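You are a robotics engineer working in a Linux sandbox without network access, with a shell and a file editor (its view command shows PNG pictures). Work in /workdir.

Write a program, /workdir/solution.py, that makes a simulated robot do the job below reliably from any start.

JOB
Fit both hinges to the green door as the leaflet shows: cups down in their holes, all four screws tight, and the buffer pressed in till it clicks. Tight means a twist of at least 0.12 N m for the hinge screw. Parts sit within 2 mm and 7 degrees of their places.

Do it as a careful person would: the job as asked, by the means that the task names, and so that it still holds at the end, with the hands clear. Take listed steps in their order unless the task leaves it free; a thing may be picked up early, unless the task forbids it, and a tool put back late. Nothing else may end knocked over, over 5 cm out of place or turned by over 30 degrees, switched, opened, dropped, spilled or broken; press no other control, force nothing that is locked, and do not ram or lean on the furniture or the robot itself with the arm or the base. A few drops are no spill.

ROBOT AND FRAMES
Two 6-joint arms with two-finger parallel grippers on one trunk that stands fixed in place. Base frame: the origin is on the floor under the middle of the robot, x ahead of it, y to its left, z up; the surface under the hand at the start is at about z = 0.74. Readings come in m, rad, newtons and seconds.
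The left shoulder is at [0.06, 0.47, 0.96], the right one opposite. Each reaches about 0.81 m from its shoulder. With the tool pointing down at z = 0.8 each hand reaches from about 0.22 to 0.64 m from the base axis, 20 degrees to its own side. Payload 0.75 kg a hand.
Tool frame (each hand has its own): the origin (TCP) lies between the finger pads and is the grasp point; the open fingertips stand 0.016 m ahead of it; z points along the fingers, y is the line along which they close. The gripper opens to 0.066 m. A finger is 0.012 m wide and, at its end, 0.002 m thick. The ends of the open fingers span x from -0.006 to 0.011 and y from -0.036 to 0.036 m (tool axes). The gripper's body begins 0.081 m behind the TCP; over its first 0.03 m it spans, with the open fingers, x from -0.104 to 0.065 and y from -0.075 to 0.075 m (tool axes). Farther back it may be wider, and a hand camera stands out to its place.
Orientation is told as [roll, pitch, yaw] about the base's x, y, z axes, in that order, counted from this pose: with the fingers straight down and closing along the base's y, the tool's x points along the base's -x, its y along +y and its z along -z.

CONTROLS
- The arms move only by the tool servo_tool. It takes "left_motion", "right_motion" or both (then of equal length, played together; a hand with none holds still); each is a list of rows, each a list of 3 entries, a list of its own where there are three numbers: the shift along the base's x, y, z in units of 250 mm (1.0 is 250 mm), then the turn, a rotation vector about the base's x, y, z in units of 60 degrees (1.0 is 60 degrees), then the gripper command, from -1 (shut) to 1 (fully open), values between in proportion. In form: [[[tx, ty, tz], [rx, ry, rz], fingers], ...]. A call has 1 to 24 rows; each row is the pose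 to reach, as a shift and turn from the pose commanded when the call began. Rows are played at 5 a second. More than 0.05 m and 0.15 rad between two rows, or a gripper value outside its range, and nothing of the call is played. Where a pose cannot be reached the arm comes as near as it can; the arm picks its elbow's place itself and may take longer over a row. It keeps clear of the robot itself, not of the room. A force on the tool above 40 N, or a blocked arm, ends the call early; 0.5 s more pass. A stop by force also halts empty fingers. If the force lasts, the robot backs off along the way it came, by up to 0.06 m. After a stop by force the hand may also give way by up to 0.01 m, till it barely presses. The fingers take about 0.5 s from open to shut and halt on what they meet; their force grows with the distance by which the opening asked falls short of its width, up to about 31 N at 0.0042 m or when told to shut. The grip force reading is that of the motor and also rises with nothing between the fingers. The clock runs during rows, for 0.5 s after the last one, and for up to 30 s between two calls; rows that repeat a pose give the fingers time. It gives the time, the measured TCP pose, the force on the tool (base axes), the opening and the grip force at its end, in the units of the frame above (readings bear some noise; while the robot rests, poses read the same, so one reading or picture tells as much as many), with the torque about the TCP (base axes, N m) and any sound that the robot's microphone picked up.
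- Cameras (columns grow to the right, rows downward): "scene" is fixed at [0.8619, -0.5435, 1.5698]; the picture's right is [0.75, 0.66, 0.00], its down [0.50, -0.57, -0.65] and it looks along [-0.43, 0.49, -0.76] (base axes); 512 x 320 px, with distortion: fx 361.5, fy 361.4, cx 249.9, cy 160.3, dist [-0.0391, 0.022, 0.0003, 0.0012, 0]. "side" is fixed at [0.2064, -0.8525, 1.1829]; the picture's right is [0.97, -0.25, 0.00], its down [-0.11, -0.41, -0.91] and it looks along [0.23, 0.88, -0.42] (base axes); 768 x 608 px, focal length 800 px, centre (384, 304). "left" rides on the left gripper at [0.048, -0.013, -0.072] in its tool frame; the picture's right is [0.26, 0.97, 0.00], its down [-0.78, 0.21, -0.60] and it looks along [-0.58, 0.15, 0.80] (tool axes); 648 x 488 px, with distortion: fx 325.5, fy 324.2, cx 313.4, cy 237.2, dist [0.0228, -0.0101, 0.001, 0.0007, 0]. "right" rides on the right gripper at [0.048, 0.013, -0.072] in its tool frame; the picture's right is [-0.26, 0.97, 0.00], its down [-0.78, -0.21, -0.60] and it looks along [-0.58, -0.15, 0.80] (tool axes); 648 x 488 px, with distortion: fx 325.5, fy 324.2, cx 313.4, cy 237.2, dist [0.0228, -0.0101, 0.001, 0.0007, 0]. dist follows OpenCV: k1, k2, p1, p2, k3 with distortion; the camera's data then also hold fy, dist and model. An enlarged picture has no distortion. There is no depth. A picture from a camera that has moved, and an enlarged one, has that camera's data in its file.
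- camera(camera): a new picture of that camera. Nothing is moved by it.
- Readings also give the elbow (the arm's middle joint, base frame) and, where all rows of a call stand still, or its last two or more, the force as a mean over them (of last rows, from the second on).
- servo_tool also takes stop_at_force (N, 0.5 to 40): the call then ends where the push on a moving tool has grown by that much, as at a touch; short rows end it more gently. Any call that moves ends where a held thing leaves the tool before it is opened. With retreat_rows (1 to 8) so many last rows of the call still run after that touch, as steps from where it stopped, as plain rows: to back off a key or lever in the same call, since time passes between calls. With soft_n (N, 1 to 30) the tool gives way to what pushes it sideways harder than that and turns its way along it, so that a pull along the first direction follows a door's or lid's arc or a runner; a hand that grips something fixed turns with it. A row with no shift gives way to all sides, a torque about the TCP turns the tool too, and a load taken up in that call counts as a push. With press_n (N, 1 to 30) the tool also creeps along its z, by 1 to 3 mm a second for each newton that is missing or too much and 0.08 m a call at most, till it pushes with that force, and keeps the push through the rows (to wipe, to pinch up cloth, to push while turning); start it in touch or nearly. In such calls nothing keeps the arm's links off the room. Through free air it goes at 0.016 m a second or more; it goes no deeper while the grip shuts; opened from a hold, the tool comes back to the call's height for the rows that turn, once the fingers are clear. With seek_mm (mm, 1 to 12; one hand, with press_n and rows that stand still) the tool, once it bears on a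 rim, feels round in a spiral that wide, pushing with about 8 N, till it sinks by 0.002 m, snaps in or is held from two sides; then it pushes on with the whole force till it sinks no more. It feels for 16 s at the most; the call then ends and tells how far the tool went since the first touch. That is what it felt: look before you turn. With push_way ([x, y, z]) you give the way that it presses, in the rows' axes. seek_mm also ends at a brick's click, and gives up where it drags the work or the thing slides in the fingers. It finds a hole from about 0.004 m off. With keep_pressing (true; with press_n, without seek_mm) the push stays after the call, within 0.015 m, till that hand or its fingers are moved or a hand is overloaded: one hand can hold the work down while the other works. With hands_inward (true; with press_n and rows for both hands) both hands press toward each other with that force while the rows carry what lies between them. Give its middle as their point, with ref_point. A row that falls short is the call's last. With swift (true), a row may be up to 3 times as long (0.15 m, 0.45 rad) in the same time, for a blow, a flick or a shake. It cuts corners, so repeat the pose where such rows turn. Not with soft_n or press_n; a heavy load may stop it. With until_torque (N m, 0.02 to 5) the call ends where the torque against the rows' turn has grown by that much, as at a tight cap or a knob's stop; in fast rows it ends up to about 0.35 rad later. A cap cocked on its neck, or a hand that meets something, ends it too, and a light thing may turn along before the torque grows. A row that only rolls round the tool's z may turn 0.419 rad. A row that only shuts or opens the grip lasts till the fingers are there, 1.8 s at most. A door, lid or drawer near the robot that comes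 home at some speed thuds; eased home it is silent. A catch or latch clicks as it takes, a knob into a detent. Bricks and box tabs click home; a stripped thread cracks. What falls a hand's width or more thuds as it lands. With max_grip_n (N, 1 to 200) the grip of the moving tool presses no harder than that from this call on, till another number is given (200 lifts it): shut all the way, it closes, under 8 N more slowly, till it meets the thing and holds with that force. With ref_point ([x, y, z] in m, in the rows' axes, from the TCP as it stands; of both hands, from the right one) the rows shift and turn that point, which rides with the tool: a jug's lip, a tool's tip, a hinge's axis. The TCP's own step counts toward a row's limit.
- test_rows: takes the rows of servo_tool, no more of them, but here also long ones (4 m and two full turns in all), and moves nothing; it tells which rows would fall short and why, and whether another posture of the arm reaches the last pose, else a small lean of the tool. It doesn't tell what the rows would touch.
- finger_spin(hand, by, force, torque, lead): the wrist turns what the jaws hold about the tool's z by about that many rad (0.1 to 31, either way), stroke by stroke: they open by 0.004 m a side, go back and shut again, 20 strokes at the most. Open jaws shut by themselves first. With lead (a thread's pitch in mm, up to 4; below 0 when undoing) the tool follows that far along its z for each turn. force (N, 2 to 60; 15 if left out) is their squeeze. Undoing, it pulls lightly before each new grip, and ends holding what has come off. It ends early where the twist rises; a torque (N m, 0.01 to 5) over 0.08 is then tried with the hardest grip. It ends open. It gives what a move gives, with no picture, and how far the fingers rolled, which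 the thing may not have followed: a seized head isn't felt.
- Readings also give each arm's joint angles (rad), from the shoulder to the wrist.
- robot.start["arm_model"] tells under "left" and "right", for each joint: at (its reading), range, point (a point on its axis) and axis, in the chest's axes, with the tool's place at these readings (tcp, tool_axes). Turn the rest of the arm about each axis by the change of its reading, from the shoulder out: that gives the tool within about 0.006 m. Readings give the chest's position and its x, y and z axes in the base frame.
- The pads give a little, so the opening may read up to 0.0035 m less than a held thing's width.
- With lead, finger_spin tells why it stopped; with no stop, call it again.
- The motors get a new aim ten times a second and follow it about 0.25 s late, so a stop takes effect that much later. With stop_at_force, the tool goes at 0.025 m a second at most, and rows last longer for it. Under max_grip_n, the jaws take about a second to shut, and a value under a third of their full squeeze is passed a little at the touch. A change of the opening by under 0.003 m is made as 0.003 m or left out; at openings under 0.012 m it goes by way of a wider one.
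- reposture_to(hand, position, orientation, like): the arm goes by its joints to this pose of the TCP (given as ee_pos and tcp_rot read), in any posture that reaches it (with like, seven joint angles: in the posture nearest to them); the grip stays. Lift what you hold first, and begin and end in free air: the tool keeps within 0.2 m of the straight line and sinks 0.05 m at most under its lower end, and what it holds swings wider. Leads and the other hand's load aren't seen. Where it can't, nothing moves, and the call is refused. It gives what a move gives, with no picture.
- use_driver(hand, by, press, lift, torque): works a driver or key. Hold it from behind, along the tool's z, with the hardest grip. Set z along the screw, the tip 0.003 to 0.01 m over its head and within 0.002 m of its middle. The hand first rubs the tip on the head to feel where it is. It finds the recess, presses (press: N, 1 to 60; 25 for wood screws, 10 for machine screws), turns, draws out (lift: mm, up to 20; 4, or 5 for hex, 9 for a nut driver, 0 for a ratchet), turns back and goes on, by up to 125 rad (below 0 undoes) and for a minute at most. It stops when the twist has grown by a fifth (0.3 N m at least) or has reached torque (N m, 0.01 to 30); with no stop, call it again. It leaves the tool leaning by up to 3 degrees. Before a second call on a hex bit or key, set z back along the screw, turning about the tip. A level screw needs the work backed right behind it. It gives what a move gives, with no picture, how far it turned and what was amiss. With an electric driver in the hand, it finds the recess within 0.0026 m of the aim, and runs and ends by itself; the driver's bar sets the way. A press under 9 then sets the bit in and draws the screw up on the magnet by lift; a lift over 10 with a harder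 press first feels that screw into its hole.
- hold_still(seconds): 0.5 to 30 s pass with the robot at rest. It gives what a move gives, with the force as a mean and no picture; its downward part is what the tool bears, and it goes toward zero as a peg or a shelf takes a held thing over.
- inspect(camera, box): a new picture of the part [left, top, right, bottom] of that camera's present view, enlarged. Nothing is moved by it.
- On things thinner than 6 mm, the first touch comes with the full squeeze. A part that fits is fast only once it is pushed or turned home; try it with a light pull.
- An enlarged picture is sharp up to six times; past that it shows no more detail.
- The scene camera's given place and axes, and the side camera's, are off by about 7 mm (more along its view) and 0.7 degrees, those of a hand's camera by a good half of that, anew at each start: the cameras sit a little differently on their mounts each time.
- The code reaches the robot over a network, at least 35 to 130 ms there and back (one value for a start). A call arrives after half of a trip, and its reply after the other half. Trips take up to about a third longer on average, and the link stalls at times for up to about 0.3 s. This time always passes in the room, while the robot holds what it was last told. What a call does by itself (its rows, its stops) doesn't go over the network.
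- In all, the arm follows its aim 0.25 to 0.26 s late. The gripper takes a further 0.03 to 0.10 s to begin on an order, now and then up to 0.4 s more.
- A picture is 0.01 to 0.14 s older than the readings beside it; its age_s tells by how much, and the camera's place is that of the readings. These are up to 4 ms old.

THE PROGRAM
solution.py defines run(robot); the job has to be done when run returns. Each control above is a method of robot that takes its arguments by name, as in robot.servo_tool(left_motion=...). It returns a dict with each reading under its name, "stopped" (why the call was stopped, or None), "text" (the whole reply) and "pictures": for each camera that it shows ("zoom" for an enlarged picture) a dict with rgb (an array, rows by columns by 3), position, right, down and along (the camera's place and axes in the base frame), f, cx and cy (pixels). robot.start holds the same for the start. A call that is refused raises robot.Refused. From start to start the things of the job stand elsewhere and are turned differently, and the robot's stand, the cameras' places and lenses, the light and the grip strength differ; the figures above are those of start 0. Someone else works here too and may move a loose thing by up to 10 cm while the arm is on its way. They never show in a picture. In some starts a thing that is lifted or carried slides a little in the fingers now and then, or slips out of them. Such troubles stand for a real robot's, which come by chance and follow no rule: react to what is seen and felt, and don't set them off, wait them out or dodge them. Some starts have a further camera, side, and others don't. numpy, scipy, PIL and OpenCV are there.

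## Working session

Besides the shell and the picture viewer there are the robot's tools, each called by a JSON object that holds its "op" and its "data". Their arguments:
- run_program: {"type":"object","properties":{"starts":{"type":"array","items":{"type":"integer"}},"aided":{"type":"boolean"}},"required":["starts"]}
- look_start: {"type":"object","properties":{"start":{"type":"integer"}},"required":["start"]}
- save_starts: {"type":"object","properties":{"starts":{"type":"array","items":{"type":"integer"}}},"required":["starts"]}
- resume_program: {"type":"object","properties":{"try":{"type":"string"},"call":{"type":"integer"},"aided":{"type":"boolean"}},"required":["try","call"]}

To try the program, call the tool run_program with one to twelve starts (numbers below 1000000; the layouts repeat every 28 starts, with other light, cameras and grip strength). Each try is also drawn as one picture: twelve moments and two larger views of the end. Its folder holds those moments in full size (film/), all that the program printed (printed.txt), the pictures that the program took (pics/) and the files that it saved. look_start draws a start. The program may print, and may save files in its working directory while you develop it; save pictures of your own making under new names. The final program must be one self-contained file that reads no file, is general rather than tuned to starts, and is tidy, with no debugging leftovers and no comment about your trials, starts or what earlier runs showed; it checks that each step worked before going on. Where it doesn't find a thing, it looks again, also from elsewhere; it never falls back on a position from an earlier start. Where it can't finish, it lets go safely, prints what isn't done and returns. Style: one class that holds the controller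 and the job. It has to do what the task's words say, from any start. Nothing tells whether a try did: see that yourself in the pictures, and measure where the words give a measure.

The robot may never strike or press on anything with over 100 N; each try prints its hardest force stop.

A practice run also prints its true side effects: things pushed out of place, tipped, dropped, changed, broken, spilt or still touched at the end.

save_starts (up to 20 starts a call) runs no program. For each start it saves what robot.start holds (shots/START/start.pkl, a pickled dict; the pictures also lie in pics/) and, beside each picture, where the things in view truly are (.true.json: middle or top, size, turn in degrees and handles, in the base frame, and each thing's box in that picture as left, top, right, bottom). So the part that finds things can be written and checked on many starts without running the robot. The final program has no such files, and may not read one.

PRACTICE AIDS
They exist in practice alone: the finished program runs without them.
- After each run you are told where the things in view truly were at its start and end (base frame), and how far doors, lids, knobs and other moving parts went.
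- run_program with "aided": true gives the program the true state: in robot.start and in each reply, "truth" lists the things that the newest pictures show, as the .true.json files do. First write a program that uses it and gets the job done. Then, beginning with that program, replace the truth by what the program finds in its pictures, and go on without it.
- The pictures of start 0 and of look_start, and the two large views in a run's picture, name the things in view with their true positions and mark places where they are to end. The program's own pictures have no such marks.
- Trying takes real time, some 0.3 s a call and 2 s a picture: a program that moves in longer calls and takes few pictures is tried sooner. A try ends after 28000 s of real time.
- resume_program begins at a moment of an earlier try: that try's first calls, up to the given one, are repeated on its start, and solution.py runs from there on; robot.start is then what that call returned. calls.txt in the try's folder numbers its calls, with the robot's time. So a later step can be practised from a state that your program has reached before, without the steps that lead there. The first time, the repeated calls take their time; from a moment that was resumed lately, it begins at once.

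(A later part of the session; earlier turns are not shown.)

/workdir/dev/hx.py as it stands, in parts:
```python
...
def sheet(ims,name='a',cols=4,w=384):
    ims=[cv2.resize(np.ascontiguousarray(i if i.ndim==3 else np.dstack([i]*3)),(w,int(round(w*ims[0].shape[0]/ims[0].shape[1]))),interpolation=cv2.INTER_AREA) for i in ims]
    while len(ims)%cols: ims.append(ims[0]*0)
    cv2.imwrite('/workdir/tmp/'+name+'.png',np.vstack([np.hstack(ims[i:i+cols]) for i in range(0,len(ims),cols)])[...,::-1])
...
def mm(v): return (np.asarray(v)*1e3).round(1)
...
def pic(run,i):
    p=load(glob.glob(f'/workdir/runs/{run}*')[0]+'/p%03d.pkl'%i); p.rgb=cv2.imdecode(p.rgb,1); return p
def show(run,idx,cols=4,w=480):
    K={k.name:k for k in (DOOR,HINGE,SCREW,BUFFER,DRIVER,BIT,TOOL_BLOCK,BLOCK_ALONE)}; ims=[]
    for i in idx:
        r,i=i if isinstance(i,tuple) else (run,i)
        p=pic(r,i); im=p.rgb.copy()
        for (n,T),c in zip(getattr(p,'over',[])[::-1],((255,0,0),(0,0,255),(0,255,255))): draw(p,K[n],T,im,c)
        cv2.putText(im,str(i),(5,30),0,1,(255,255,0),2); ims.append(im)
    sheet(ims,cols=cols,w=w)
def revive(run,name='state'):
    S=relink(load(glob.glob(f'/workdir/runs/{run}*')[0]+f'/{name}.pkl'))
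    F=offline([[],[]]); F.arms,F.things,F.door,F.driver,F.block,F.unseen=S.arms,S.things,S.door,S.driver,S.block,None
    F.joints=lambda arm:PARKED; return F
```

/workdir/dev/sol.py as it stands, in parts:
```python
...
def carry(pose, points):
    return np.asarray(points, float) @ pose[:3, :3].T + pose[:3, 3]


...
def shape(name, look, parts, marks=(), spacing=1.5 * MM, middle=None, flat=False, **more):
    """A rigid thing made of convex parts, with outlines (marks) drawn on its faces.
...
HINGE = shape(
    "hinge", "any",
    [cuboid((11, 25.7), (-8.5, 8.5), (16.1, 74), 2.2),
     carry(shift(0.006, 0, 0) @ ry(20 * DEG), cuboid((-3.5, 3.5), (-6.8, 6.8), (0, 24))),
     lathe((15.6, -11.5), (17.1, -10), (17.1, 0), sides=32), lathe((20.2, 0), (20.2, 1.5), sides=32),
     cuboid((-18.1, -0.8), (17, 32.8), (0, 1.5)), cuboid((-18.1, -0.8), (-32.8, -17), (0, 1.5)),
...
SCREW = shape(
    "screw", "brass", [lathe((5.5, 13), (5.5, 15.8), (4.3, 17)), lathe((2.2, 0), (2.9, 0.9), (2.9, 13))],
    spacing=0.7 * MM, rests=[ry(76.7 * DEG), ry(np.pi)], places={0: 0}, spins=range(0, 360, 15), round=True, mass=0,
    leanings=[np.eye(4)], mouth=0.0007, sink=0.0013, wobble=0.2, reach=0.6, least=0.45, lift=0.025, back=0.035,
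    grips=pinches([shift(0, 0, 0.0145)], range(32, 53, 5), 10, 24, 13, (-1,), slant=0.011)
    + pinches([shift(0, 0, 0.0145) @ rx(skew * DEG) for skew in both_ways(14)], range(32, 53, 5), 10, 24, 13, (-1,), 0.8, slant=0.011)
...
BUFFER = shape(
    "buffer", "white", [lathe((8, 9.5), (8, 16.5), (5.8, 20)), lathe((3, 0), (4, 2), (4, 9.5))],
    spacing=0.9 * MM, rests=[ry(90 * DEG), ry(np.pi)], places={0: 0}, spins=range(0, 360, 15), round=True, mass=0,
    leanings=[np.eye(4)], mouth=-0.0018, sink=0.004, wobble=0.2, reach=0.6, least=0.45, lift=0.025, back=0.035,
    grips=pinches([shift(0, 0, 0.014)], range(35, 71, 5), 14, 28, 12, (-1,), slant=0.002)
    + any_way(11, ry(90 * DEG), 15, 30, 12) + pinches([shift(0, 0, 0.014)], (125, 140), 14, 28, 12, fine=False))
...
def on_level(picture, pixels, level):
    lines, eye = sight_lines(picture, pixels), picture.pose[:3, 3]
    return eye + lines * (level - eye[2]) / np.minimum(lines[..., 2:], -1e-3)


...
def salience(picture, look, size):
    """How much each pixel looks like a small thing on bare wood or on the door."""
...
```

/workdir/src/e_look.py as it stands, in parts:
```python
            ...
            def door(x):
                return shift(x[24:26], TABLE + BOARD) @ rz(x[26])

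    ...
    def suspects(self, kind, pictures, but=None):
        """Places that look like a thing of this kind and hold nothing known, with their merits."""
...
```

```bash
cd /workdir && awk '$1>=81 && $1<=280' runs/055_start79/log.txt | cut -c1-170 | sed 's/  */ /g; s/ deep / d/' | awk '/dab/{printf "%s ", $0; next}{print}' | cut -c1-330 | head -90
```

```text
 81 survey ['hinge block d=[ 1.3 -3.8 -0. ] axis 0.0 yaw -0.4 (tilt 0)', 'screw block d=[-1.8 -2.3 0. ] axis 0.0 yaw -0.4 (tilt 0)', 'hinge d=[ 4.3 -3.4 -0.9] axis 0.1 y
 81 STEP fit hinge 1 fit_hinge t=305 real=303
 81 grip hinge left fine z [-0.26 0. -0.97] x [ 1. 0. -0.3] q [ 0.1 0.6 1.3 -0.1 1. 0.4]
 85 refine hinge True 0.53 pic 27
 87 dab [-0.1 0.1 -1.3] d0   88 dab [-0.4 0.1 0.1] d0   89 dab [-0.3 0. -1.1] d0.0   90 shut w 17.0
 92 hold True 0.68 w 17.0 [-0.7 -0.5 -0.3] [ 0.7 0.2 -1. ] pic 28
 95 hold True 0.73 w 17.0 [-0.5 -0.1 0.1] [ 0.3 0.4 -0.6] pic 29
 97 dab [-1.4 1.1 -3.6] d0   98 dab [ 0.4 -1.9 -1.1] d0.003  102 refine hinge True 0.64 pic 30
102 set down
102 grip hinge right fine z [ 0.82 0. -0.57] x [0.6 0. 0.8] q [0.6 0.8 1.3 1.1 1.1 1.2]
107 refine hinge True 0.60 pic 31
109 dab [ 0. -0.3 -1.8] d0  110 dab [-0.2 0.5 0.1] d0  111 dab [-0.1 -1.1 -0. ] d0.0  112 shut w 17.0
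114 hold True 0.69 w 17.0 [-0.1 -0.2 0. ] [0.6 0.4 0.6] pic 32
115 SHORT ["right hand out of reach, approached as far as the arm can: row 17 (row 17: the arm can't take that pose from this posture; short by 0.009 m and 0.052 rad)"] [
116 take_aim False
118 hold True 0.64 w 17.0 [-0.2 0. 0.1] [0.9 0.4 0.3] pic 33
120 door True 0.73 [502.3 49.1] -0.45 pic 34
122 hold True 0.62 w 17.0 [-0.1 0.2 0.1] [1. 0.4 0.1] pic 35
124 dab [ 0.1 0.7 -0.3] d0  125 dab [ 1.6 0.9 -0.8] d0.007  126 hold True 0.70 w 17.0 [-0.1 -0.1 -0. ] [ 1.1 0.5 -0. ] pic 36
127 dab [ 0.8 0.6 -0.6] d0.007  128 hold True 0.71 w 17.0 [ 0.1 -0.1 -0.1] [ 1.1 0.5 -0. ] pic 37
129 dab [ 0. 0.8 -0.5] d0.007  130 hold True 0.70 w 17.0 [ 0.1 -0.2 -0. ] [ 1.1 0.5 -0.1] pic 38
131 dab [ 0.7 0.6 -0.4] d0.007  132 hold True 0.70 w 17.0 [ 0.2 -0.2 -0.1] [ 1.1 0.5 -0.1] pic 39
133 dab [-0.6 -0.5 -2.2] d0.007  134 hold True 0.73 w 17.0 [ 0.2 -0.2 -0.1] [ 1.2 0.5 -0.2] pic 40
135 dab [ 0.3 0.4 -0.2] d0.007  136 hold True 0.71 w 17.0 [ 0.2 -0.1 -0. ] [ 1.2 0.5 -0.1] pic 41
137 dab [ 0.5 -1. -0.2] d0.007  138 hold True 0.73 w 17.0 [ 0.2 -0.2 -0.1] [ 1.2 0.5 -0.1] pic 42
139 dab [-0.1 -0.1 -0.3] d0.007  140 hold True 0.71 w 17.0 [ 0.2 -0.2 -0.1] [ 1.2 0.5 -0.2] pic 43
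141 dab [-0.9 0.4 -0.4] d0.007  142 hold True 0.71 w 17.0 [ 0.3 -0.3 -0.1] [ 1.2 0.5 -0.1] pic 44
143 dab [-0.2 0.7 -1.6] d0.007  144 hold True 0.71 w 17.0 [ 0.3 -0.4 -0.2] [ 1.2 0.5 -0.1] pic 45
145 dab [-1.1 -0.5 -1.4] d0.007  146 hold True 0.70 w 17.0 [ 0.4 -0.8 -0.3] [ 1.1 0.4 -0.1] pic 46
147 dab [ 0.4 -0.2 -0.4] d0.007  148 hold True 0.72 w 17.0 [ 0.5 -0.8 -0.3] [ 1.2 0.5 -0.1] pic 47
149 dab [ 0.2 0.8 -0.2] d0.007  150 hold True 0.72 w 17.0 [ 0.5 -0.8 -0.3] [ 1.2 0.5 -0.1] pic 48
151 dab [ 0.9 0.5 -0.2] d0.007  152 hold True 0.73 w 17.0 [ 0.5 -0.9 -0.3] [ 1.2 0.4 -0.1] pic 49
153 dab [ 0.5 -0.5 -0.2] d0.007  154 hold True 0.74 w 17.0 [ 0.4 -1. -0.2] [ 1.2 0.5 -0.1] pic 50
155 dab [ 0.1 0.1 -0.3] d0.007  156 hold True 0.69 w 17.0 [ 0.5 -1. -0.2] [ 1.1 0.5 -0.1] pic 51
157 dab [ 0.2 -0.1 -0.7] d0.007  158 hold True 0.74 w 17.0 [ 0.6 -1.1 -0.2] [ 1.1 0.5 -0.1] pic 52
159 dab [-0.5 -1.1 -0.3] d0.007  160 hold True 0.70 w 17.0 [ 0.7 -1.1 -0.3] [ 1.1 0.5 -0.1] pic 53
161 dab [ 0. 0.7 -0.5] d0.007  162 hold True 0.71 w 17.0 [ 0.7 -1.1 -0.3] [1.1 0.4 0. ] pic 54
163 dab [-0.5 -0.1 -0.4] d0.007  166 hold True 0.77 w 17.0 [ 0.7 -1.2 -0.1] [0.5 0.4 0.8] pic 55
168 dab [-0.8 1. 0.1] d0  169 dab [ 0.9 0.4 -0.7] d0.003  173 refine hinge True 0.68 pic 56
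173 set down
173 FAIL the cup does not find its hole | 
174 STEP fit hinge 1 fit_hinge t=471 real=476
174 grip hinge right fine z [ 0.82 0. -0.57] x [0.6 0. 0.8] q [ 1.1 0.7 1.4 1.8 -0.6 1.7]
176 refine hinge True 0.69 pic 57
178 dab [-0.2 0.1 0.8] d0  179 dab [ 0.3 0.5 -0.5] d0  180 dab [0.1 0.2 0.1] d0.0  181 shut w 17.0
183 hold True 0.75 w 17.0 [ 0.3 0.5 -0.3] [-0.4 0.2 0.3] pic 58
185 hold True 0.64 w 17.0 [ 0.2 0.9 -0.2] [ 0.1 0.3 -0.3] pic 59
187 door True 0.74 [502.1 49.2] -0.43 pic 60
189 hold True 0.66 w 17.0 [ 0.1 1. -0.1] [ 0.3 0.4 -0.6] pic 61
191 dab [0.5 1.6 0.7] d0  192 dab [-0.5 -0.8 -0.5] d0  193 dab [-0.5 -0.8 -0.2] d0  194 dab [ 1.7 0.9 -0.9] d0.007  195 hold True 0.69 w 17.0 [ 0.3 0.9 -0.3] [ 0.4 0.5 -0.8] pic 62
196 dab [ 0.8 0.8 -0.9] d0.007  197 hold True 0.70 w 17.0 [ 0.5 0.8 -0.3] [ 0.4 0.5 -0.8] pic 63
198 dab [ 0.6 0.9 -0.9] d0.007  199 hold True 0.66 w 17.0 [ 0.6 0.7 -0.3] [ 0.4 0.5 -0.8] pic 64
200 dab [ 0. 0.6 -0.8] d0.007  201 hold True 0.67 w 17.0 [ 0.7 0.6 -0.3] [ 0.4 0.5 -0.8] pic 65
202 dab [-0.2 -1. -2.9] d0.007  203 hold True 0.70 w 17.0 [ 0.6 0.6 -0.2] [ 0.4 0.5 -0.8] pic 66
204 dab [ 0.4 0.6 -0. ] d0.007  205 hold True 0.68 w 17.0 [ 0.7 1.7 -0. ] [ 0.4 0.5 -0.8] pic 67
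206 dab [ 0.8 0.6 -0.4] d0.007  207 hold True 0.68 w 17.0 [0.8 1.6 0. ] [ 0.4 0.5 -0.8] pic 68
208 dab [-0.4 0.4 -0.6] d0.007  209 hold True 0.71 w 17.0 [0.8 1.6 0. ] [ 0.4 0.6 -0.9] pic 69
210 dab [ 0. -0.4 -0.3] d0.007  211 hold True 0.72 w 17.0 [1. 1.6 0. ] [ 0.4 0.6 -0.8] pic 70
212 dab [-0.4 0.1 -0.7] d0.007  213 hold True 0.70 w 17.0 [0.9 1.5 0.1] [ 0.4 0.6 -0.8] pic 71
214 dab [-1. -0.4 -2. ] d0.007  215 hold True 0.70 w 17.0 [ 0.7 1.3 -0.1] [ 0.5 0.5 -0.9] pic 72
216 dab [ 0.7 0.4 -0.2] d0.007  217 hold True 0.68 w 17.0 [ 0.7 2.2 -0.1] [ 0.5 0.5 -0.9] pic 73
218 dab [-0.2 -1. -0. ] d0.007  219 hold True 0.71 w 17.0 [ 0.6 1.6 -0.1] [ 0.5 0.6 -0.9] pic 74
220 dab [ 0.8 -0. 0. ] d0.007  221 hold True 0.70 w 17.0 [ 0.7 1.6 -0.2] [ 0.5 0.6 -0.9] pic 75
222 dab [ 0.4 0.2 -0.2] d0.007  223 hold True 0.72 w 17.0 [ 0.7 1.5 -0.2] [ 0.5 0.6 -1. ] pic 76
224 dab [ 0.6 0.5 -0.1] d0.007  225 hold True 0.70 w 17.0 [ 0.5 1.4 -0. ] [ 0.5 0.6 -0.8] pic 77
226 dab [-0.8 0.1 -0.5] d0.007  227 hold True 0.73 w 17.0 [ 0.6 1.4 -0. ] [ 0.5 0.6 -0.9] pic 78
228 dab [-0.4 0.3 -0.5] d0.007  229 hold True 0.74 w 17.0 [ 0.6 1.3 -0.1] [ 0.5 0.6 -0.9] pic 79
230 dab [ 0. -1.1 -0.2] d0.007  231 hold True 0.72 w 17.0 [ 0.6 1.3 -0.1] [ 0.5 0.5 -0.9] pic 80
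232 dab [ 0.2 -0.1 -0.5] d0.007  235 hold True 0.78 w 17.0 [ 0.3 5.4 -0.1] [-1.8 0.6 0.6] pic 81
237 dab [0. 0.7 0. ] d0  238 dab [1. 0.6 0.3] d0.003  242 refine hinge True 0.74 pic 82
242 set down
242 FAIL the cup does not find its hole | 
243 STEP fit hinge 1 fit_hinge t=577 real=594
243 grip hinge right fine z [ 0.82 0. -0.57] x [0.6 0. 0.8] q [ 1.1 0.7 1.4 1.8 -0.6 1.8]
245 refine hinge True 0.72 pic 83
247 dab [-0.8 0.3 -0.2] d0  248 dab [-0.1 0.5 0.4] d0  249 dab [ 0.4 -0.2 -0. ] d0.0  250 shut w 17.0
252 hold True 0.73 w 17.0 [ 0. -0.1 -0.3] [-0.3 0.2 0.7] pic 84
255 hold True 0.64 w 17.0 [ 0.1 0.2 -0.3] [ 0.3 0.3 -0. ] pic 85
257 door True 0.77 [502.2 48.9] -0.47 pic 86
259 hold True 0.61 w 17.0 [ 0. 0.4 -0.2] [ 0.4 0.4 -0.2] pic 87
261 dab [ 0.3 2.2 -0.2] d0  262 dab [ 0.7 -1.6 0.1] d0  263 dab [-0.4 -0.2 -0.4] d0  264 dab [ 1.5 1.3 -0.8] d0.007  265 hold True 0.68 w 17.0 [ 0.2 0.1 -0.3] [ 0.5 0.4 -0.4] pic 88
266 dab [ 0.5 -0.6 -0.8] d0.007  267 hold True 0.70 w 17.0 [ 0.2 0.1 -0.3] [ 0.6 0.5 -0.5] pic 89
268 dab [ 0.8 1.1 -0.9] d0.007  269 hold True 0.69 w 17.0 [ 0.3 -0.1 -0.2] [ 0.6 0.5 -0.5] pic 90
270 dab [-0.1 0.6 -0.2] d0.007  271 hold True 0.71 w 17.0 [ 0.2 -0.1 -0.2] [ 0.6 0.5 -0.5] pic 91
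272 dab [-0.5 -0.5 -4.5] d0.007  279 door True 1.00 [503.1 49.4] -0.37 pic 92
279 seated True 0.68 [ 0.1 -0.7 -0.3] [ 0.7 -1.2 -1.1] [([0.476, 0.471, 0.783], 99.0, 0), ([0.615, -0.065, 0.789], -90.0, 0), ([0.505, 0.05, 0.749], -90.0, 0)]
279 STEP fit hinge 2 fit_hinge t=637 real=655
279 grip hinge left fine z [ 0.57 0. -0.82] x [0.8 0. 0.6] q [-0. 0.9 1. 0.1 1.9 0.1]
```

```bash
cd /workdir && cat > dev/part.sh <<'E'
#!/bin/bash
# part.sh RUN FROM TO : compact log
awk -v a=$2 -v b=$3 '$1>=a && $1<=b' runs/$1*/log.txt | cut -c1-200 | sed 's/  */ /g; s/ deep / d/; s/\[ /[/g; s/ \]/]/g' | awk '/ dab | bear | shove /{printf "%s", $0; next}{print}' | cut -c1-${4:-360}
E
chmod +x dev/part.sh; dev/part.sh 055_start52 76 312 | grep -v "^ *[0-9]* hold True" | head -90
```

```text
 76 survey ['hinge block d=[1.4 -3. -0.] axis 0.0 yaw 179.8 (tilt 0)', 'screw block d=[0.8 -0.3 -0.] axis 0.0 yaw -0.2 (tilt 0)', 'hinge d=[4.7 0.5 -0.5] axis 0.2 yaw -90.3 (tilt 90)', 'hinge d
 76 STEP fit hinge 1 fit_hinge t=276 real=274
 76 grip hinge left fine z [-0.57 0. -0.82] x [0.8 0. -0.6] q [0.4 0.7 1.4 -0.5 0.6 0.9]
 80 refine hinge True 0.49 pic 26
 82 dab [-1.4 -1.9 -3.] d0  83 dab [1.3 1.4 -0.2] d0  84 dab [0.5 0. 0.] d0.0  85 shut w 17.0
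 91 dab [-1.1 2.4 -6.9] d0  92 dab [1.3 -0.8 0.8] d0.003  96 refine hinge True 0.57 pic 29
 96 set down
 96 grip hinge right fine z [0.82 0. -0.57] x [0.6 0. 0.8] q [0.5 0.7 1.5 1.1 1.2 1.1]
101 refine hinge True 0.61 pic 30
103 dab [-1.3 -1. -2.1] d0 104 dab [0.1 0.5 -0.2] d0 105 dab [1.2 0.3 -0.5] d0.0 106 dab [1.6 0.8 0.6] d0.0 107 dab [0.6 -0.8 0.9] d0.0 108 shut w 17.0
109 FAIL the hinge left the fingers | ('stopped in row 4 (right hand): the held thing left the tool; the commanded pose is now the measured one', 0.066, 0.0)
110 STEP fit hinge 1 fit_hinge t=355 real=347
112 take_aim False
114 examine hinge [420. -62. 775.] False 0.26
116 examine hinge [395. -25. 775.] False 0.27
117 examine hinge [485. -140. 775.] False 0.34
118 examine hinge [560. -195. 775.] False 0.32
121 examine hinge [480. -130. 775.] False 0.30
122 examine hinge [375. -20. 757.] True 0.64
124 examine hinge [384. 4. 781.] True 0.69
124 grip hinge right rough z [0.73 -0.68 -0.09] x [-0.1 0.1 -1.] q [1.3 0.9 1.3 -0.9 1. 0.1]
128 refine hinge True 0.80 pic 40
130 dab [-0.4 -0.4 -0.4] d0 131 dab [0.5 0.6 -0.3] d0.0 132 shut w 22.3
135 FAIL the hinge left the fingers | ('stopped in row 5 (right hand): the held thing left the tool; the commanded pose is now the measured one', 0.066, 0.0)
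136 STEP fit hinge 1 fit_hinge t=461 real=489
138 take_aim False
140 examine hinge [422. 32. 775.] True 0.69
140 grip hinge left rough z [0.73 -0.68 -0.09] x [-0.1 0.1 -1.] q [0.8 0.8 1.2 0.1 1.2 2.5]
146 refine hinge True 0.92 pic 43
148 dab [1.8 -3.1 -2.7] d0 149 dab [-1. 2.3 -0.2] d0 150 dab [1.1 0.5 -0.9] d0.0 151 dab [-2.4 1.8 -2.6] d0.0 152 dab [-0.3 -0.6 1.] d0.0 153 shut w 22.3
160 dab [2.8 -0.4 -3.5] d0 161 dab [0.6 -1.5 0.7] d0.003 165 refine hinge True 0.82 pic 46
165 set down
165 grip hinge right fine z [0.82 0. -0.57] x [0.6 0. 0.8] q [1.2 0.8 1.4 -1. 1.3 -1.1]
166 SHORT ["left hand out of reach, approached as far as the arm can: row 15 (row 15: the arm can't take that pose from this posture; short by 0.013 m and 0.07 rad)"] [0.53 0.12 2.01 -0.04 -0.04 -0
167 take_aim False
173 refine hinge True 0.68 pic 47
175 dab [0.3 -0.5 -0.5] d0 176 dab [-0.3 -0.2 -0.5] d0.0 177 shut w 17.0
180 FAIL the hinge left the fingers | ('stopped in row 19 (right hand): the held thing left the tool; the commanded pose is now the measured one', 0.066, 0.0)
181 STEP fit hinge 1 fit_hinge t=574 real=586
183 take_aim False
185 examine hinge [588. -66. 775.] False 0.26
187 examine hinge [620. -105. 763.] False 0.19
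188 examine hinge [620. 110. 763.] False 0.23
189 examine hinge [490. -110. 775.] False 0.26
192 examine hinge [615. -115. 763.] False 0.22
193 examine hinge [615. 95. 775.] False 0.29
194 examine hinge [490. -145. 775.] False 0.30
197 examine hinge [480. -100. 775.] False 0.27
198 examine hinge [605. 15. 775.] False 0.28
199 examine hinge [645. -265. 757.] True 0.49
201 examine hinge [620. -258. 756.] True 0.40
204 examine hinge [490. -160. 775.] False 0.30
205 examine hinge [320. -70. 757.] False 0.25
206 examine hinge [385. -190. 775.] False 0.25
209 examine hinge [705. -85. 757.] False 0.35
210 examine hinge [330. -130. 757.] True 0.41
212 examine hinge [306. -160. 775.] False 0.27
215 examine hinge [385. -200. 757.] False 0.28
216 examine hinge [635. -295. 757.] False 0.27
217 examine hinge [320. -35. 757.] False 0.35
223 examine hinge [710. -400. 757.] True 0.59
225 examine hinge [689. -371. 762.] True 0.38
229 examine hinge [485. -200. 757.] False 0.28
234 examine hinge [390. 195. 775.] False 0.22
235 examine hinge [320. 155. 757.] False 0.37
236 examine hinge [410. 370. 757.] False 0.30
241 examine hinge [335. -440. 757.] False 0.34
242 examine hinge [630. -220. 757.] False 0.19
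242 FAIL a hinge is not found again | 
243 STEP fit hinge 1 fit_hinge t=986 real=1183
246 examine hinge [588. -66. 775.] False 0.20
248 examine hinge [615. -115. 763.] False 0.35
249 examine hinge [675. 60. 757.] False 0.26
250 examine hinge [605. 40. 775.] True 0.48
252 examine hinge [636. 37. 781.] True 0.58
252 grip hinge left rough z [0.52 -0.48 0.71] x [-0.5 0.5 0.7] q [0.8 0.8 1.4 -1.8 0.4 -0.1]
257 refine hinge True 0.63 pic 93
259 dab [-1.8 -1.2 -1.6] d0 260 dab [0.3 0.7 -0.3] d0 261 dab [1.8 -0.5 0.1] d0.0 262 dab [-1.3 0.9 -1.] d0.0 263 dab [-0.3 -0.1 -1.] d0.0 264 shut w 33.5
267 SHORT ["left hand out of reach, approached as far as the arm can: row 7 (row 7: the arm can't take that pose from this posture; short by 0.007 m and 0.035 rad)"] [0.83 0.94 1.12 -1.82 0. -0.
268 take_aim False
272 dab [-0. 1.1 -1.6] d0 273 dab [1.5 -0.9 1.4] d0.003 277 refine hinge True 0.54 pic 96
277 set down
277 grip hinge right fine z [0.82 0. -0.57] x [0.6 0. 0.8] q [0.4 0.6 1.6 0.7 1. -1.9]
283 refine hinge True 0.57 pic 97
285 dab [0.2 -0.3 -0.5] d0 286 dab [-0.3 0.4 -0.3] d0.0 287 shut w 17.0
294 door True 0.76 [504.9 -0.3] -0.15 pic 100
298 dab [-2.4 0.7 -0.1] d0 299 dab [0.6 0.3 -1.2] d0 300 dab [1.4 0.7 -1.5] d0 301 dab [1.7 0.3 -3.4] d0.007 302 hold True 0.66 w 17.0 [0.3 2.3 0.4] [0.4 0.6 -1.] pic 102
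303 dab [1.5 -0.2 -4.5] d0.007 310 door True 1.00 [505.4 -0.2] -0.15 pic 103
310 seated True 0.68 [0.3 -0.6 -0.6] [0.9 -0.7 -0.6] [([0.616, -0.115, 0.789], -91.0, 0), ([0.38, 0.41, 0.762], -2.0, 90), ([0.505, 0.0, 0.749], -90.0, 0)]
310 STEP fit hinge 2 fit_hinge t=1180 real=1392
```

```bash
cd /workdir && cat src/c_vision.py
```

```text
# ------------------------------------------------------------------------------------ vision

FINGER = (((-2.5, 10), (-0.7, 3), 17), ((-22, 24), (-0.7, 25), -35), ((-27, 29), (0, 30), -62))
CELL, CORNER = 0.005, np.array([0.15, -0.85])             # the plan of the table is a grid of such cells
PLAN = CORNER + CELL * np.dstack(np.meshgrid(np.arange(190), np.arange(340), indexing="ij"))


def project(picture, points):
    local = carry(inv(picture.pose), points)
    return local[..., :2] / np.maximum(local[..., 2:], 1e-3) * picture.f + picture.centre


def sight_lines(picture, pixels):
    flat = (np.asarray(pixels, float) - picture.centre) / picture.f
    return np.concatenate([flat, np.ones_like(flat[..., :1])], -1) @ picture.pose[:3, :3].T


def on_level(picture, pixels, level):
    lines, eye = sight_lines(picture, pixels), picture.pose[:3, 3]
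    return eye + lines * (level - eye[2]) / np.minimum(lines[..., 2:], -1e-3)


def scale(picture, points):
    """Pixels per metre at points."""
    return picture.f / np.maximum(carry(inv(picture.pose), points)[..., 2], 0.02)


def sample(image, pixels, nearest_pixel=False):
    pixels = np.clip(pixels, -9, 9999).astype(np.float32)
    flat = pixels.reshape(len(pixels), -1, 2)
    values = cv2.remap(image, flat[..., 0], flat[..., 1], cv2.INTER_NEAREST if nearest_pixel else cv2.INTER_LINEAR)
    return values.reshape(pixels.shape[:-1] + image.shape[2:])


def hidden(points, eye, screens):
    """Which points lie behind or within one of the convex solids, given by their planes."""
    result = np.zeros(len(points), bool)
    for planes in screens:
        height, rate = points @ planes[:, :3].T + planes[:, 3], (eye - points) @ planes[:, :3].T
        cross = -height / np.where(abs(rate) < 1e-12, 1e-12, rate)
        result |= np.where(rate < 0, cross, 0).max(1) < np.where(rate >= 0, cross, 1).min(1)
    return result


def cached(function):
    """Work a picture's derived image out once."""
    def wrapper(picture, *arguments):
        key = (function.__name__, *arguments)
        if key not in picture.cache:
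            picture.cache[key] = function(picture, *arguments)
        return picture.cache[key]
    return wrapper


def finger_solids(tool, opening):
    finger = MM * np.array([[x, y, z] for xs, ys, z in FINGER for x in xs for y in ys]) + [0, opening / 2, 0]
    return [ConvexHull(carry(tool, finger * [1, side, 1])).equations for side in (1, -1)]


@cached
def unhindered(picture):
    """Mask of the pixels that the fingers do not cover."""
    rows, columns = picture.rgb.shape[:2]
    grid = np.dstack(np.meshgrid(np.arange(2, columns, 4), np.arange(2, rows, 4)))
    eye = picture.pose[:3, 3]
    covered = hidden(eye + 0.3 * sight_lines(picture, grid).reshape(-1, 3), eye, picture.blinds)
    return cv2.resize((~covered).reshape(grid.shape[:2]).astype(np.float32), (columns, rows))


@cached
def tones(picture):
    """Green over red, green over blue and brightness, as logarithms."""
    r, g, b = np.moveaxis(np.log(cv2.GaussianBlur(picture.rgb.astype(np.float32), (0, 0), 1.0) + 12), 2, 0)
    return np.dstack([g - r, g - b, (r + g + b) / 3])


@cached
def coloured(picture, look):
    """How well each pixel has a large thing's colour, judged against the table's."""
    a, b, v = np.moveaxis(tones(picture) - picture.tint, 2, 0)
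    mask = {"green": (a > 0.2) & (v > -0.3), "white": (a > 0.06) & (b < -0.1) & (v > -0.1),
            "orange": (a < -0.35) & (b > 0.3), "yellow": (a > -0.3) & (b > 0.55),
            "tan": (abs(a) < 0.08) * (abs(b - 0.06) < 0.12) * np.clip(v / 0.4, 0, 1)}[look].astype(np.float32)
    if look == "orange":                                  # the handle's black pads count as well
        mask = cv2.morphologyEx(cv2.medianBlur(mask, 5), cv2.MORPH_CLOSE, np.ones((31, 31)))
    return mask


@cached
def salience(picture, look, size):
    """How much each pixel looks like a small thing on bare wood or on the door."""
    dots = scale(picture, on_level(picture, np.array(picture.rgb.shape[1::-1]) / 2, TABLE))
    covered = unhindered(picture) < 0.99
    tone = (tones(picture) - picture.tint)[tuple(distance_transform_edt(covered, return_indices=True)[1])]
    coarse = np.clip(tone * 100 + 128, 0, 255).astype(np.uint8)
    ground = (cv2.medianBlur(coarse, min(int(0.03 * dots) * 2 + 3, 201)) - 128.0) / 100
    (a, b, v), (da, db, dv) = np.moveaxis(ground, 2, 0), np.moveaxis(tone - ground, 2, 0)
    wood, door = (abs(a - 0.02) < 0.1) & (abs(b) < 0.13) & (v > -0.6), (a > 0.18) & (b > -0.18) & (v > -0.1)
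    measure = {"brass": (wood | door) * (a + da > -0.25) * db / 0.3,
               "white": (wood | door) * (b + db < -0.1) * np.minimum(dv / 0.3, -db / 0.05),
               "orange": coloured(picture, "orange"),
               "any": wood * (da - db - 0.03) / 0.1 + door * (abs(dv) - 0.1) / 0.3}[look]
    return cv2.GaussianBlur((np.clip(measure, 0, 1) * ~covered).astype(np.float32), (0, 0), size * dots / 7)


@cached
def slopes(picture, look):
    """Gradients of the channels in which a thing of this look stands out."""
    mix = {"any": [[0, 0, 1], [2.2, 0, 0], [0, 1.5, 0]], "green": [[2, 0, 0.6]], "brass": [[0, 0.8, 0]],
           "white": [[0, -1, 0.8]], "tan": [[0, 0, 1]]}[look]
    channels = np.dstack([tones(picture) @ np.float32(row) for row in mix])
    return [cv2.Sobel(channels, -1, *order).reshape(channels.shape) / 8 for order in ((1, 0), (0, 1))]


def contrast(look, dx, dy, nx, ny):
    """Strength of an edge with outward normal nx, ny; a thing is brighter than its surroundings in its look."""
    across, along = dx * nx + dy * ny, dy * nx - dx * ny
    strength = np.sqrt(np.maximum((across ** 2 - 3 * along ** 2).sum(-1), 0))
    return strength if look == "any" else strength * (across[..., 0] < 0)


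def edges(picture, kind, pose):
    """Indices, pixels and outward normals of the edge points that face the camera."""
    eye = picture.pose[:3, 3]
    toward = carry(inv(pose), eye) - kind.points
    first, second = (toward * kind.first).sum(1) > 0, (toward * kind.second).sum(1) > 0
    index = np.flatnonzero((first != second) | (first & kind.sharp))
    if kind.flat:
        pixels = project(picture, carry(pose, kind.points[index]))
        index = index[((pixels > -20) & (pixels < np.add(picture.rgb.shape[1::-1], 20))).all(1)]
    index = index[~hidden(skin(kind, pose, index), eye, solids(kind, pose))]
    pixels, along, out = (project(picture, carry(pose, kind.points[index] + 0.1 * MM * way))
                          for way in (0, kind.along[index], kind.outward[index]))
    normals = (along - pixels)[:, ::-1] * [1, -1]
    length = norm(normals, axis=1)
    normals *= (np.sign((normals * (out - pixels)).sum(1)) / (length + 1e-12))[:, None]
    dots = scale(picture, carry(pose, kind.points[index]))
    keep = np.flatnonzero(length > 0.03 * MM * dots)
    cell = kind.spacing * (np.median(dots) if len(dots) else 1)
    keep = keep[np.unique(np.round(np.c_[pixels[keep] / cell, normals[keep]]) @ [1e6, 1e2, 3, 1], return_index=True)[1]]
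    return index[keep], pixels[keep], normals[keep]


def skin(kind, pose, index):
    """Edge points lifted just off a thing's surface."""
    return carry(pose, kind.points[index] + 0.25 * MM * (kind.first[index] + kind.second[index]))


def solids(kind, pose):
    return [planes @ inv(pose) for planes in kind.planes]


def track(picture, kind, pose, doubt, windows=(3, 2, 1, 0.6), about=None, others=()):
    """Pull a pose onto the picture's edges, which are sought within ever narrower windows (mm).

    doubt holds the prior spread of turn and shift in the frame about.  Returns the pose, the
    share of the edges that is in sight, the share of those that fit (score), their number and
    the information matrix of the fit.
    """
    about = shift(carry(pose, kind.middle)) if about is None else about
    inner, x, prior = inv(about) @ pose, np.zeros(6), np.diag(np.asarray(doubt, float) ** -2)
    screens = [planes for other in others for planes in solids(*other)]
    for window in windows:
        index, pixels, normals = edges(picture, kind, about @ twist(x) @ inner)
        shown = len(index) and (sample(unhindered(picture), pixels) > 0.99) & ~hidden(
            skin(kind, about @ twist(x) @ inner, index), picture.pose[:3, 3], screens)
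        if np.sum(shown) < 12:
            return Record(pose=pose, score=0, share=0, count=0, information=0 * prior)
        dots = np.median(scale(picture, carry(pose, kind.points[index])))
        reach = max(window * MM * dots, 2)
        steps = np.arange(-np.ceil(reach) - 1, np.ceil(reach) + 2)
        probes = pixels[:, None] + steps[:, None] * normals[:, None]
        strength = contrast(kind.look, *(sample(d, probes) for d in slopes(picture, kind.look)),
                            normals[:, :1, None], normals[:, 1:, None])
        middle = strength[:, 1:-1]
        peaks = ((middle >= strength[:, :-2]) & (middle > strength[:, 2:]) & (middle > 0.016)
                 & (sample(unhindered(picture), probes[:, 1:-1]) > 0.99))
        merit = peaks * middle ** 0.5 * np.exp(-0.7 * (steps[1:-1] / reach) ** 2)
        found = np.flatnonzero(shown & peaks.any(1))
        best = merit[found].argmax(1)
        a, b, c = (strength[found, best + k] for k in range(3))
        targets = pixels[found] + normals[found] * (steps[best + 1] + 0.5 * (a - c) / (a - 2 * b + c))[:, None]

        def misses(x):
            points = carry(about @ twist(x) @ inner, kind.points[index[found]])
            return ((project(picture, points) - targets) * normals[found]).sum(1)

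        for tightness in (0.8, 0.5, 0.35):
            miss = misses(x)
            jac = np.array([(misses(x + 1e-6 * d) - miss) / 1e-6 for d in np.eye(6)]).T
            weights = (1 + (miss / (reach * tightness)) ** 2) ** -2 / (2.0 + (0.7 * MM * dots) ** 2)
            information = jac.T @ (jac * weights[:, None])
            x = x - np.linalg.solve(information + prior, jac.T @ (weights * miss) + prior @ x)
    fitting, weights = found[abs(misses(x)) < max(0.3 * MM * dots, 0.9)], kind.weights[index]
    return Record(pose=about @ twist(x) @ inner, count=len(fitting), information=information,
                  score=weights[fitting].sum() / max(weights[shown].sum(), 20), share=shown.mean())


def sweep(picture, kind, poses, reach, keep=4):
    """Slide each pose on its level to where its edges fit best, and return the best few."""
    dots = scale(picture, carry(poses[0], kind.middle))
    factor = min(1, 130 / kind.size / dots, 1 / (0.3 * MM * dots))
    small = Record(rgb=cv2.resize(picture.rgb, None, fx=factor, fy=factor, interpolation=cv2.INTER_AREA),
                   f=picture.f * factor, centre=(picture.centre + 0.5) * factor - 0.5, pose=picture.pose, cache={})
    rows, columns = small.rgb.shape[:2]
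    shown, pad, maps = cv2.resize(unhindered(picture), (columns, rows)) > 0.99, int(reach * dots * factor) + 1, []
    for angle in circle(16):
        edge = contrast(kind.look, *slopes(small, kind.look), np.cos(angle), np.sin(angle)) * shown
        edge = cv2.dilate(np.minimum(edge / 0.06, 1).astype(np.float32), np.ones((3, 3)))
        maps.append(np.pad(edge - 0.7 * cv2.blur(edge, (15, 15)), pad))
    results = []
    for pose in poses:
        _, pixels, normals = edges(small, kind, pose)
        votes = np.zeros((2 * pad + 1, 2 * pad + 1), np.float32)
        for i in np.linspace(0, len(pixels) - 1, min(150, len(pixels))).astype(int):
            x, y = np.round(pixels[i]).astype(int)
            if 0 <= x < columns and 0 <= y < rows:
                angle = round(np.arctan2(normals[i, 1], normals[i, 0]) * 8 / np.pi) % 16
                votes += maps[angle][y:y + 2 * pad + 1, x:x + 2 * pad + 1]
        _, best, _, at = cv2.minMaxLoc(votes)
        middle = carry(pose, kind.middle)
        moved = on_level(small, project(small, middle) + at - pad, middle[2])
        results.append((best / min(150, len(pixels) + 1), shift(moved - middle) @ pose))
    return [pose for _, pose in sorted(results, key=lambda result: -result[0])[:keep]]


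def is_orange(picture, pose):
    """One if the driver's handle at this pose would cover mostly orange pixels, else less."""
    pixels = project(picture, carry(pose, HANDLE))
    seen = sample(unhindered(picture), pixels)
    return min(2 * seen @ sample(coloured(picture, "orange"), pixels) / max(seen.sum(), 6), 1)


def table_tint(pictures, sides):
    """The table's colour, seen beside the door."""
    bare = np.array([[x, y * side, TABLE] for side in sides
                     for x in np.arange(0.4, 0.7, 0.01) for y in np.arange(0.3, 0.55, 0.01)])
    return np.median(np.vstack([sample(tones(p), project(p, bare))[sample(unhindered(p), project(p, bare)) > 0.99]
                                for p in pictures]), 0)


def stamp(pictures, look, inside, outside, headings, allowed=True, against=1.0):
    """Score and pose on the table of a large thing whose inside points have its colour and outside points not."""
    layers = {}
    for height in set(np.round(np.r_[inside[:, 2], outside[:, 2]], 2)):
        pixels = [project(p, np.dstack([PLAN, np.full(PLAN.shape[:2], TABLE + height)])) for p in pictures]
        seen = [sample(unhindered(p), at) for p, at in zip(pictures, pixels)]
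        votes = sum(s * ((1 + against) * sample(coloured(p, look), at) - against) for p, at, s in zip(pictures, pixels, seen))
        layers[height] = np.pad(votes / (sum(seen) + 0.8), 60)
    best, (rows, columns) = (-np.inf, None), PLAN.shape[:2]
    for angle in headings:
        total = np.zeros((rows, columns), np.float32)
        for points, weight in ((inside, 0.6 / len(inside)), (outside, -0.4 / max(len(outside), 1))):
            for x, y, z in carry(rz(angle), points):
                i, j = round(x / CELL) + 60, round(y / CELL) + 60
                total += weight * layers[np.round(z, 2)][i:i + rows, j:j + columns]
        _, score, _, (j, i) = cv2.minMaxLoc(cv2.blur(total, (2, 2)) * allowed)
        if score > best[0]:
            best = score, shift(PLAN[i, j] - CELL / 2, TABLE) @ rz(angle)
    return best


def face(low, high, step=0.02):
    """Points on a rectangle between two corners, which may rise with x, and points just round it."""
    def grid(margin):
        xs, ys = (np.linspace(a - margin, b + margin, int((b - a) / step) + 2) for a, b in zip(low[:2], high[:2]))
        return np.array([[[x, y, np.interp(x, (low[0], high[0]), (low[2], high[2]))] for y in ys] for x in xs])
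    rim = grid(0.012)
    return grid(-0.006).reshape(-1, 3), np.vstack([rim[0], rim[-1], rim[:, 0], rim[:, -1]])
```

```bash
cd /workdir && python - <<'E'
import sys; sys.path.insert(0,'/workdir/dev')
from hx import *
r='055_start52'
wide=[]
for i in range(49,93):
    p=pic(r,i)
    if p.point is None: wide.append(i)
print(wide)
print([t for t in pic(r,wide[0]).truth if 'concealed' in t['name']])
show(r,wide[:8],4,480)
E
```

```text
[50, 54, 58, 63, 67, 71, 75, 78, 80, 84, 88]
[{'name': 'concealed hinge', 'centre': [0.634, 0.039, 0.781], 'size': [0.066, 0.046, 0.085], 'yaw': -77.0, 'tilt': 90, 'foot_top_z': [0.758, 0.804]}, {'name': 'concealed hinge', 'centre': [0.38, 0.41, 0.762], 'size': [0.066, 0.046, 0.085], 'yaw': -2.0, 'tilt': 90, 'foot_top_z': [0.722, 0.802]}]
```

View /workdir/tmp/a.png

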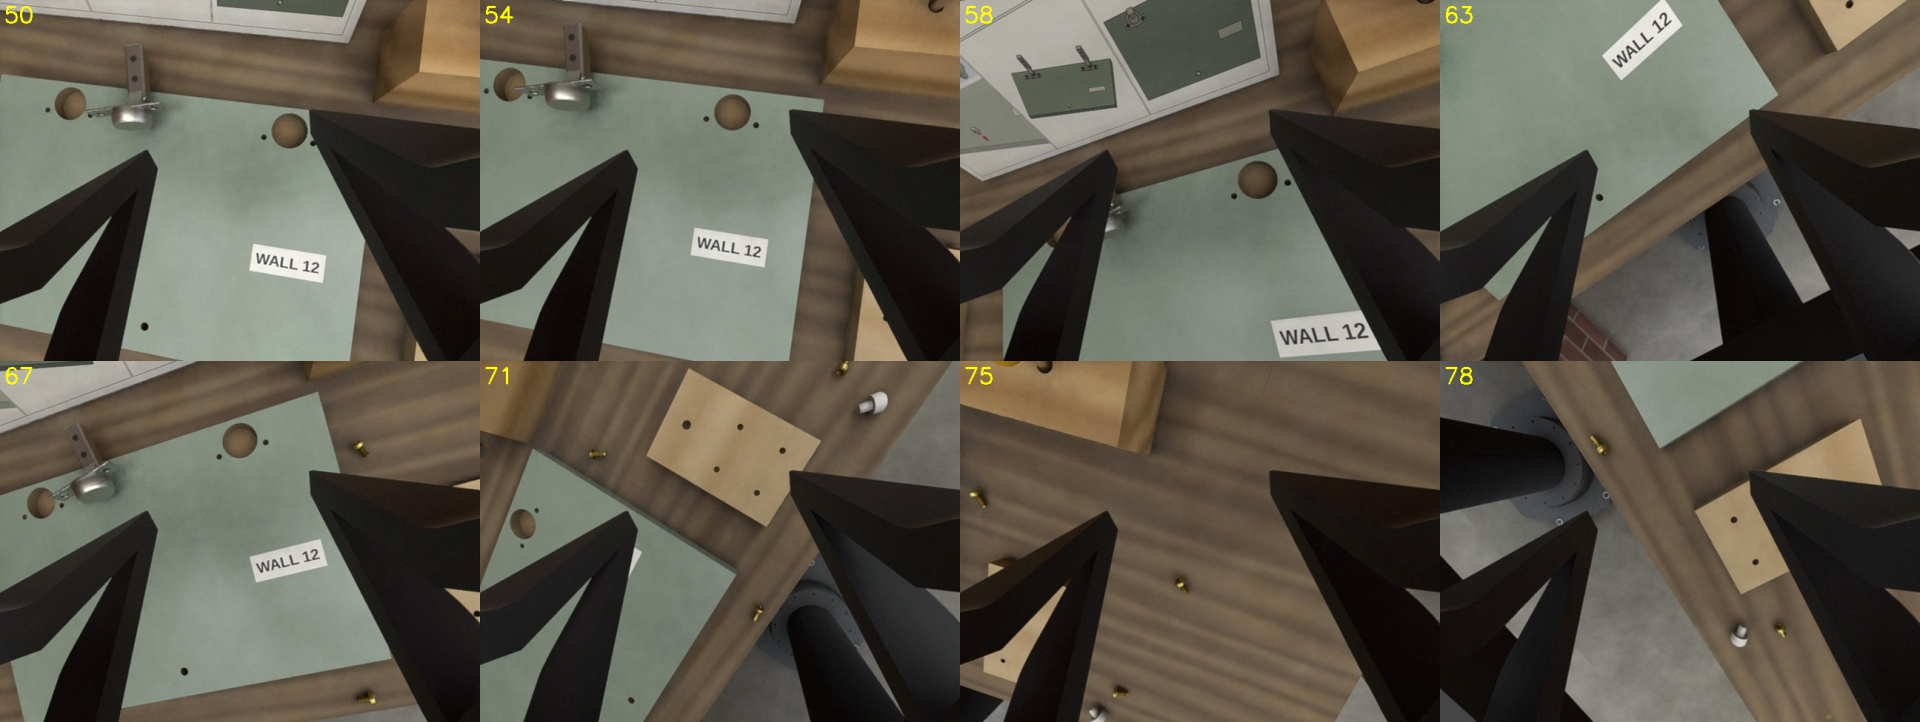

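```bash
cd /workdir && cat > tmp/t6.py <<'E'
import sys; sys.path.insert(0,'/workdir/dev')
from hx import *
r='055_start52'
F=revive(r); F.table=F.door.pose
F.things=[t for t in F.things if t.kind not in (HINGE,SCREW,BUFFER)]
ims=[]
for i in (50,54,67,34,41):
    p=pic(r,i); p.cache={}
    T=[t['centre'] for t in p.truth if t['name']=='concealed hinge']
    print(i,T,[('%.2f'%m,(pt[:2]*1e3).round().tolist()) for m,pt in F.suspects(HINGE,[p])[:7]])
    s=salience(p,'any',HINGE.size); ims+=[p.rgb,(np.clip(s*2,0,1)*255).astype(np.uint8)]
sheet(ims,cols=4,w=400)
E
python tmp/t6.py
```

```text
50 [[0.634, 0.039, 0.781], [0.38, 0.41, 0.762]] [('0.30', [615.0, 100.0]), ('0.25', [620.0, -105.0]), ('0.20', [490.0, -105.0])]
54 [[0.634, 0.039, 0.781], [0.38, 0.41, 0.762]] [('0.32', [615.0, -115.0]), ('0.31', [615.0, 95.0]), ('0.21', [490.0, -145.0])]
67 [[0.634, 0.039, 0.781], [0.38, 0.41, 0.762]] [('0.31', [615.0, -115.0]), ('0.28', [620.0, 105.0]), ('0.23', [490.0, -115.0]), ('0.16', [630.0, -195.0]), ('0.11', [705.0, -85.0]), ('0.08', [330.0, -130.0])]
34 [[0.381, 0.005, 0.781], [0.38, 0.41, 0.762]] [('0.30', [485.0, -140.0]), ('0.07', [645.0, -160.0]), ('0.06', [570.0, -205.0])]
41 [[0.382, 0.006, 0.81], [0.38, 0.41, 0.762]] [('0.14', [405.0, 5.0]), ('0.08', [315.0, 25.0])]
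```

View /workdir/tmp/a.png

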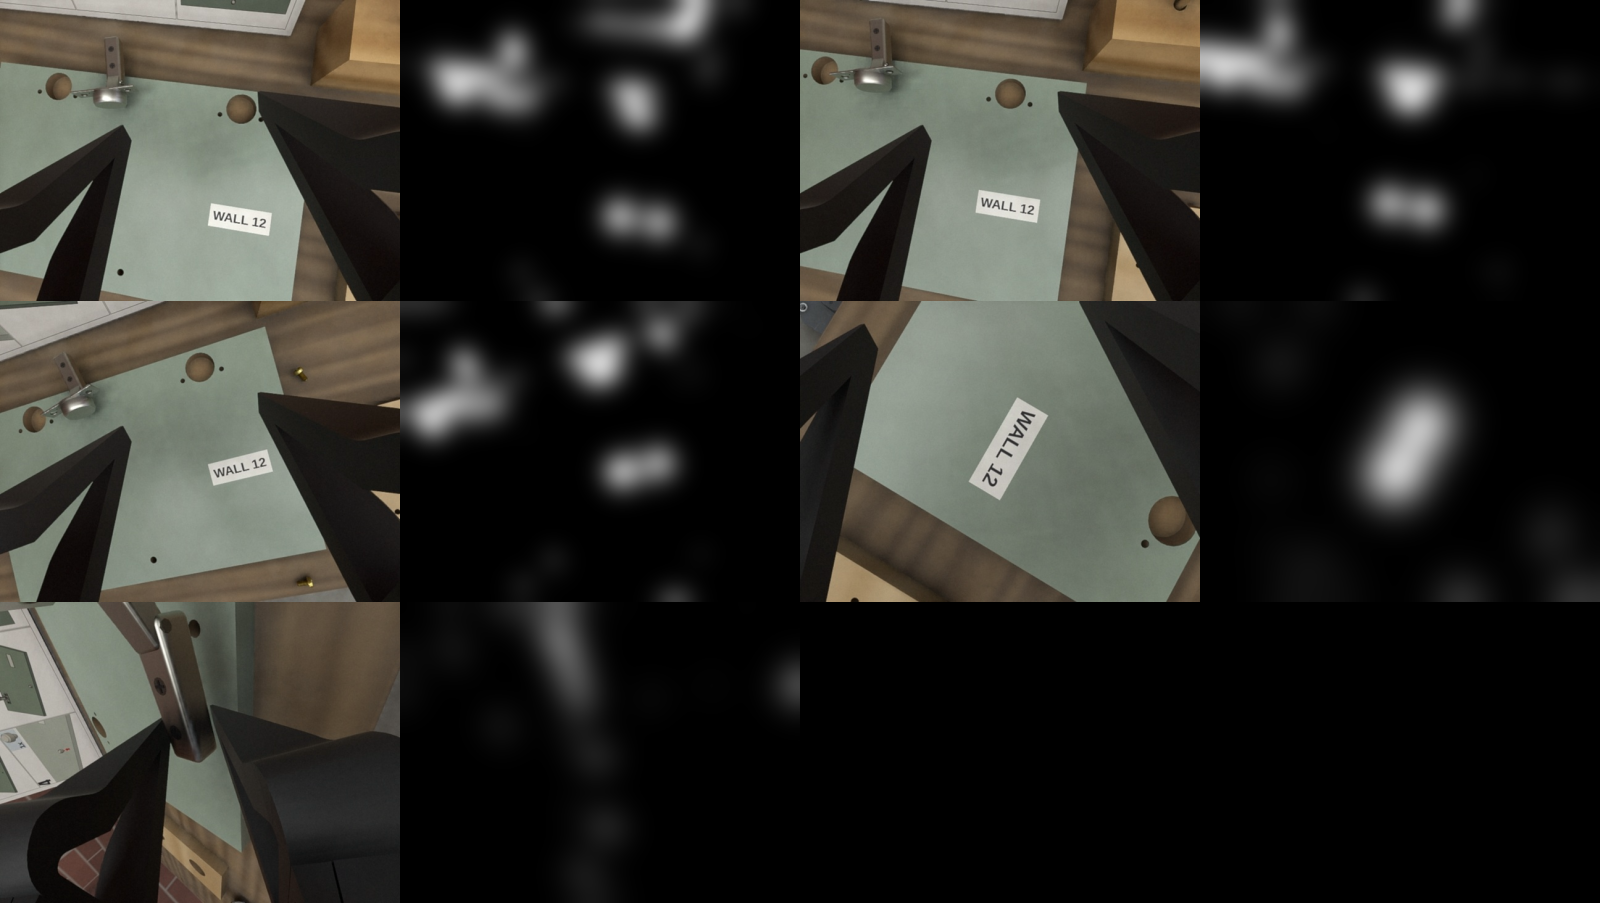

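```bash
cd /workdir && python - <<'E'
import sys; sys.path.insert(0,'/workdir/dev')
from hx import *
F=revive('055_start52'); p=pic('055_start52',34)
k=p.rgb.shape[1]/400
for u in ((1017-800,398-301),(1047-800,415-301),(1000-800,499-301),(969-800,482-301)):
    print(mm(carry(inv(F.door.pose),on_level(p,np.array(u)*k,.758))))
E
grep -n "salience\|suspects(" src/*.py
```

```text
[-32.8 -98.9   0.8]
[ -8.  -98.8   0.8]
[  -8.1 -167.4    0.8]
[ -33.2 -168.     0.8]
src/c_vision.py:90:def salience(picture, look, size):
src/e_look.py:144:    def suspects(self, kind, pictures, but=None):
src/e_look.py:151:        merit = sum(weight * sample(salience(picture, "orange" if kind is DRIVER else kind.look, kind.size), at)
src/e_look.py:253:                        self.suspects(kind, self.views())
src/e_look.py:375:                            for merit, point in self.suspects(thing.kind, [self.picture(arm)], thing)
```

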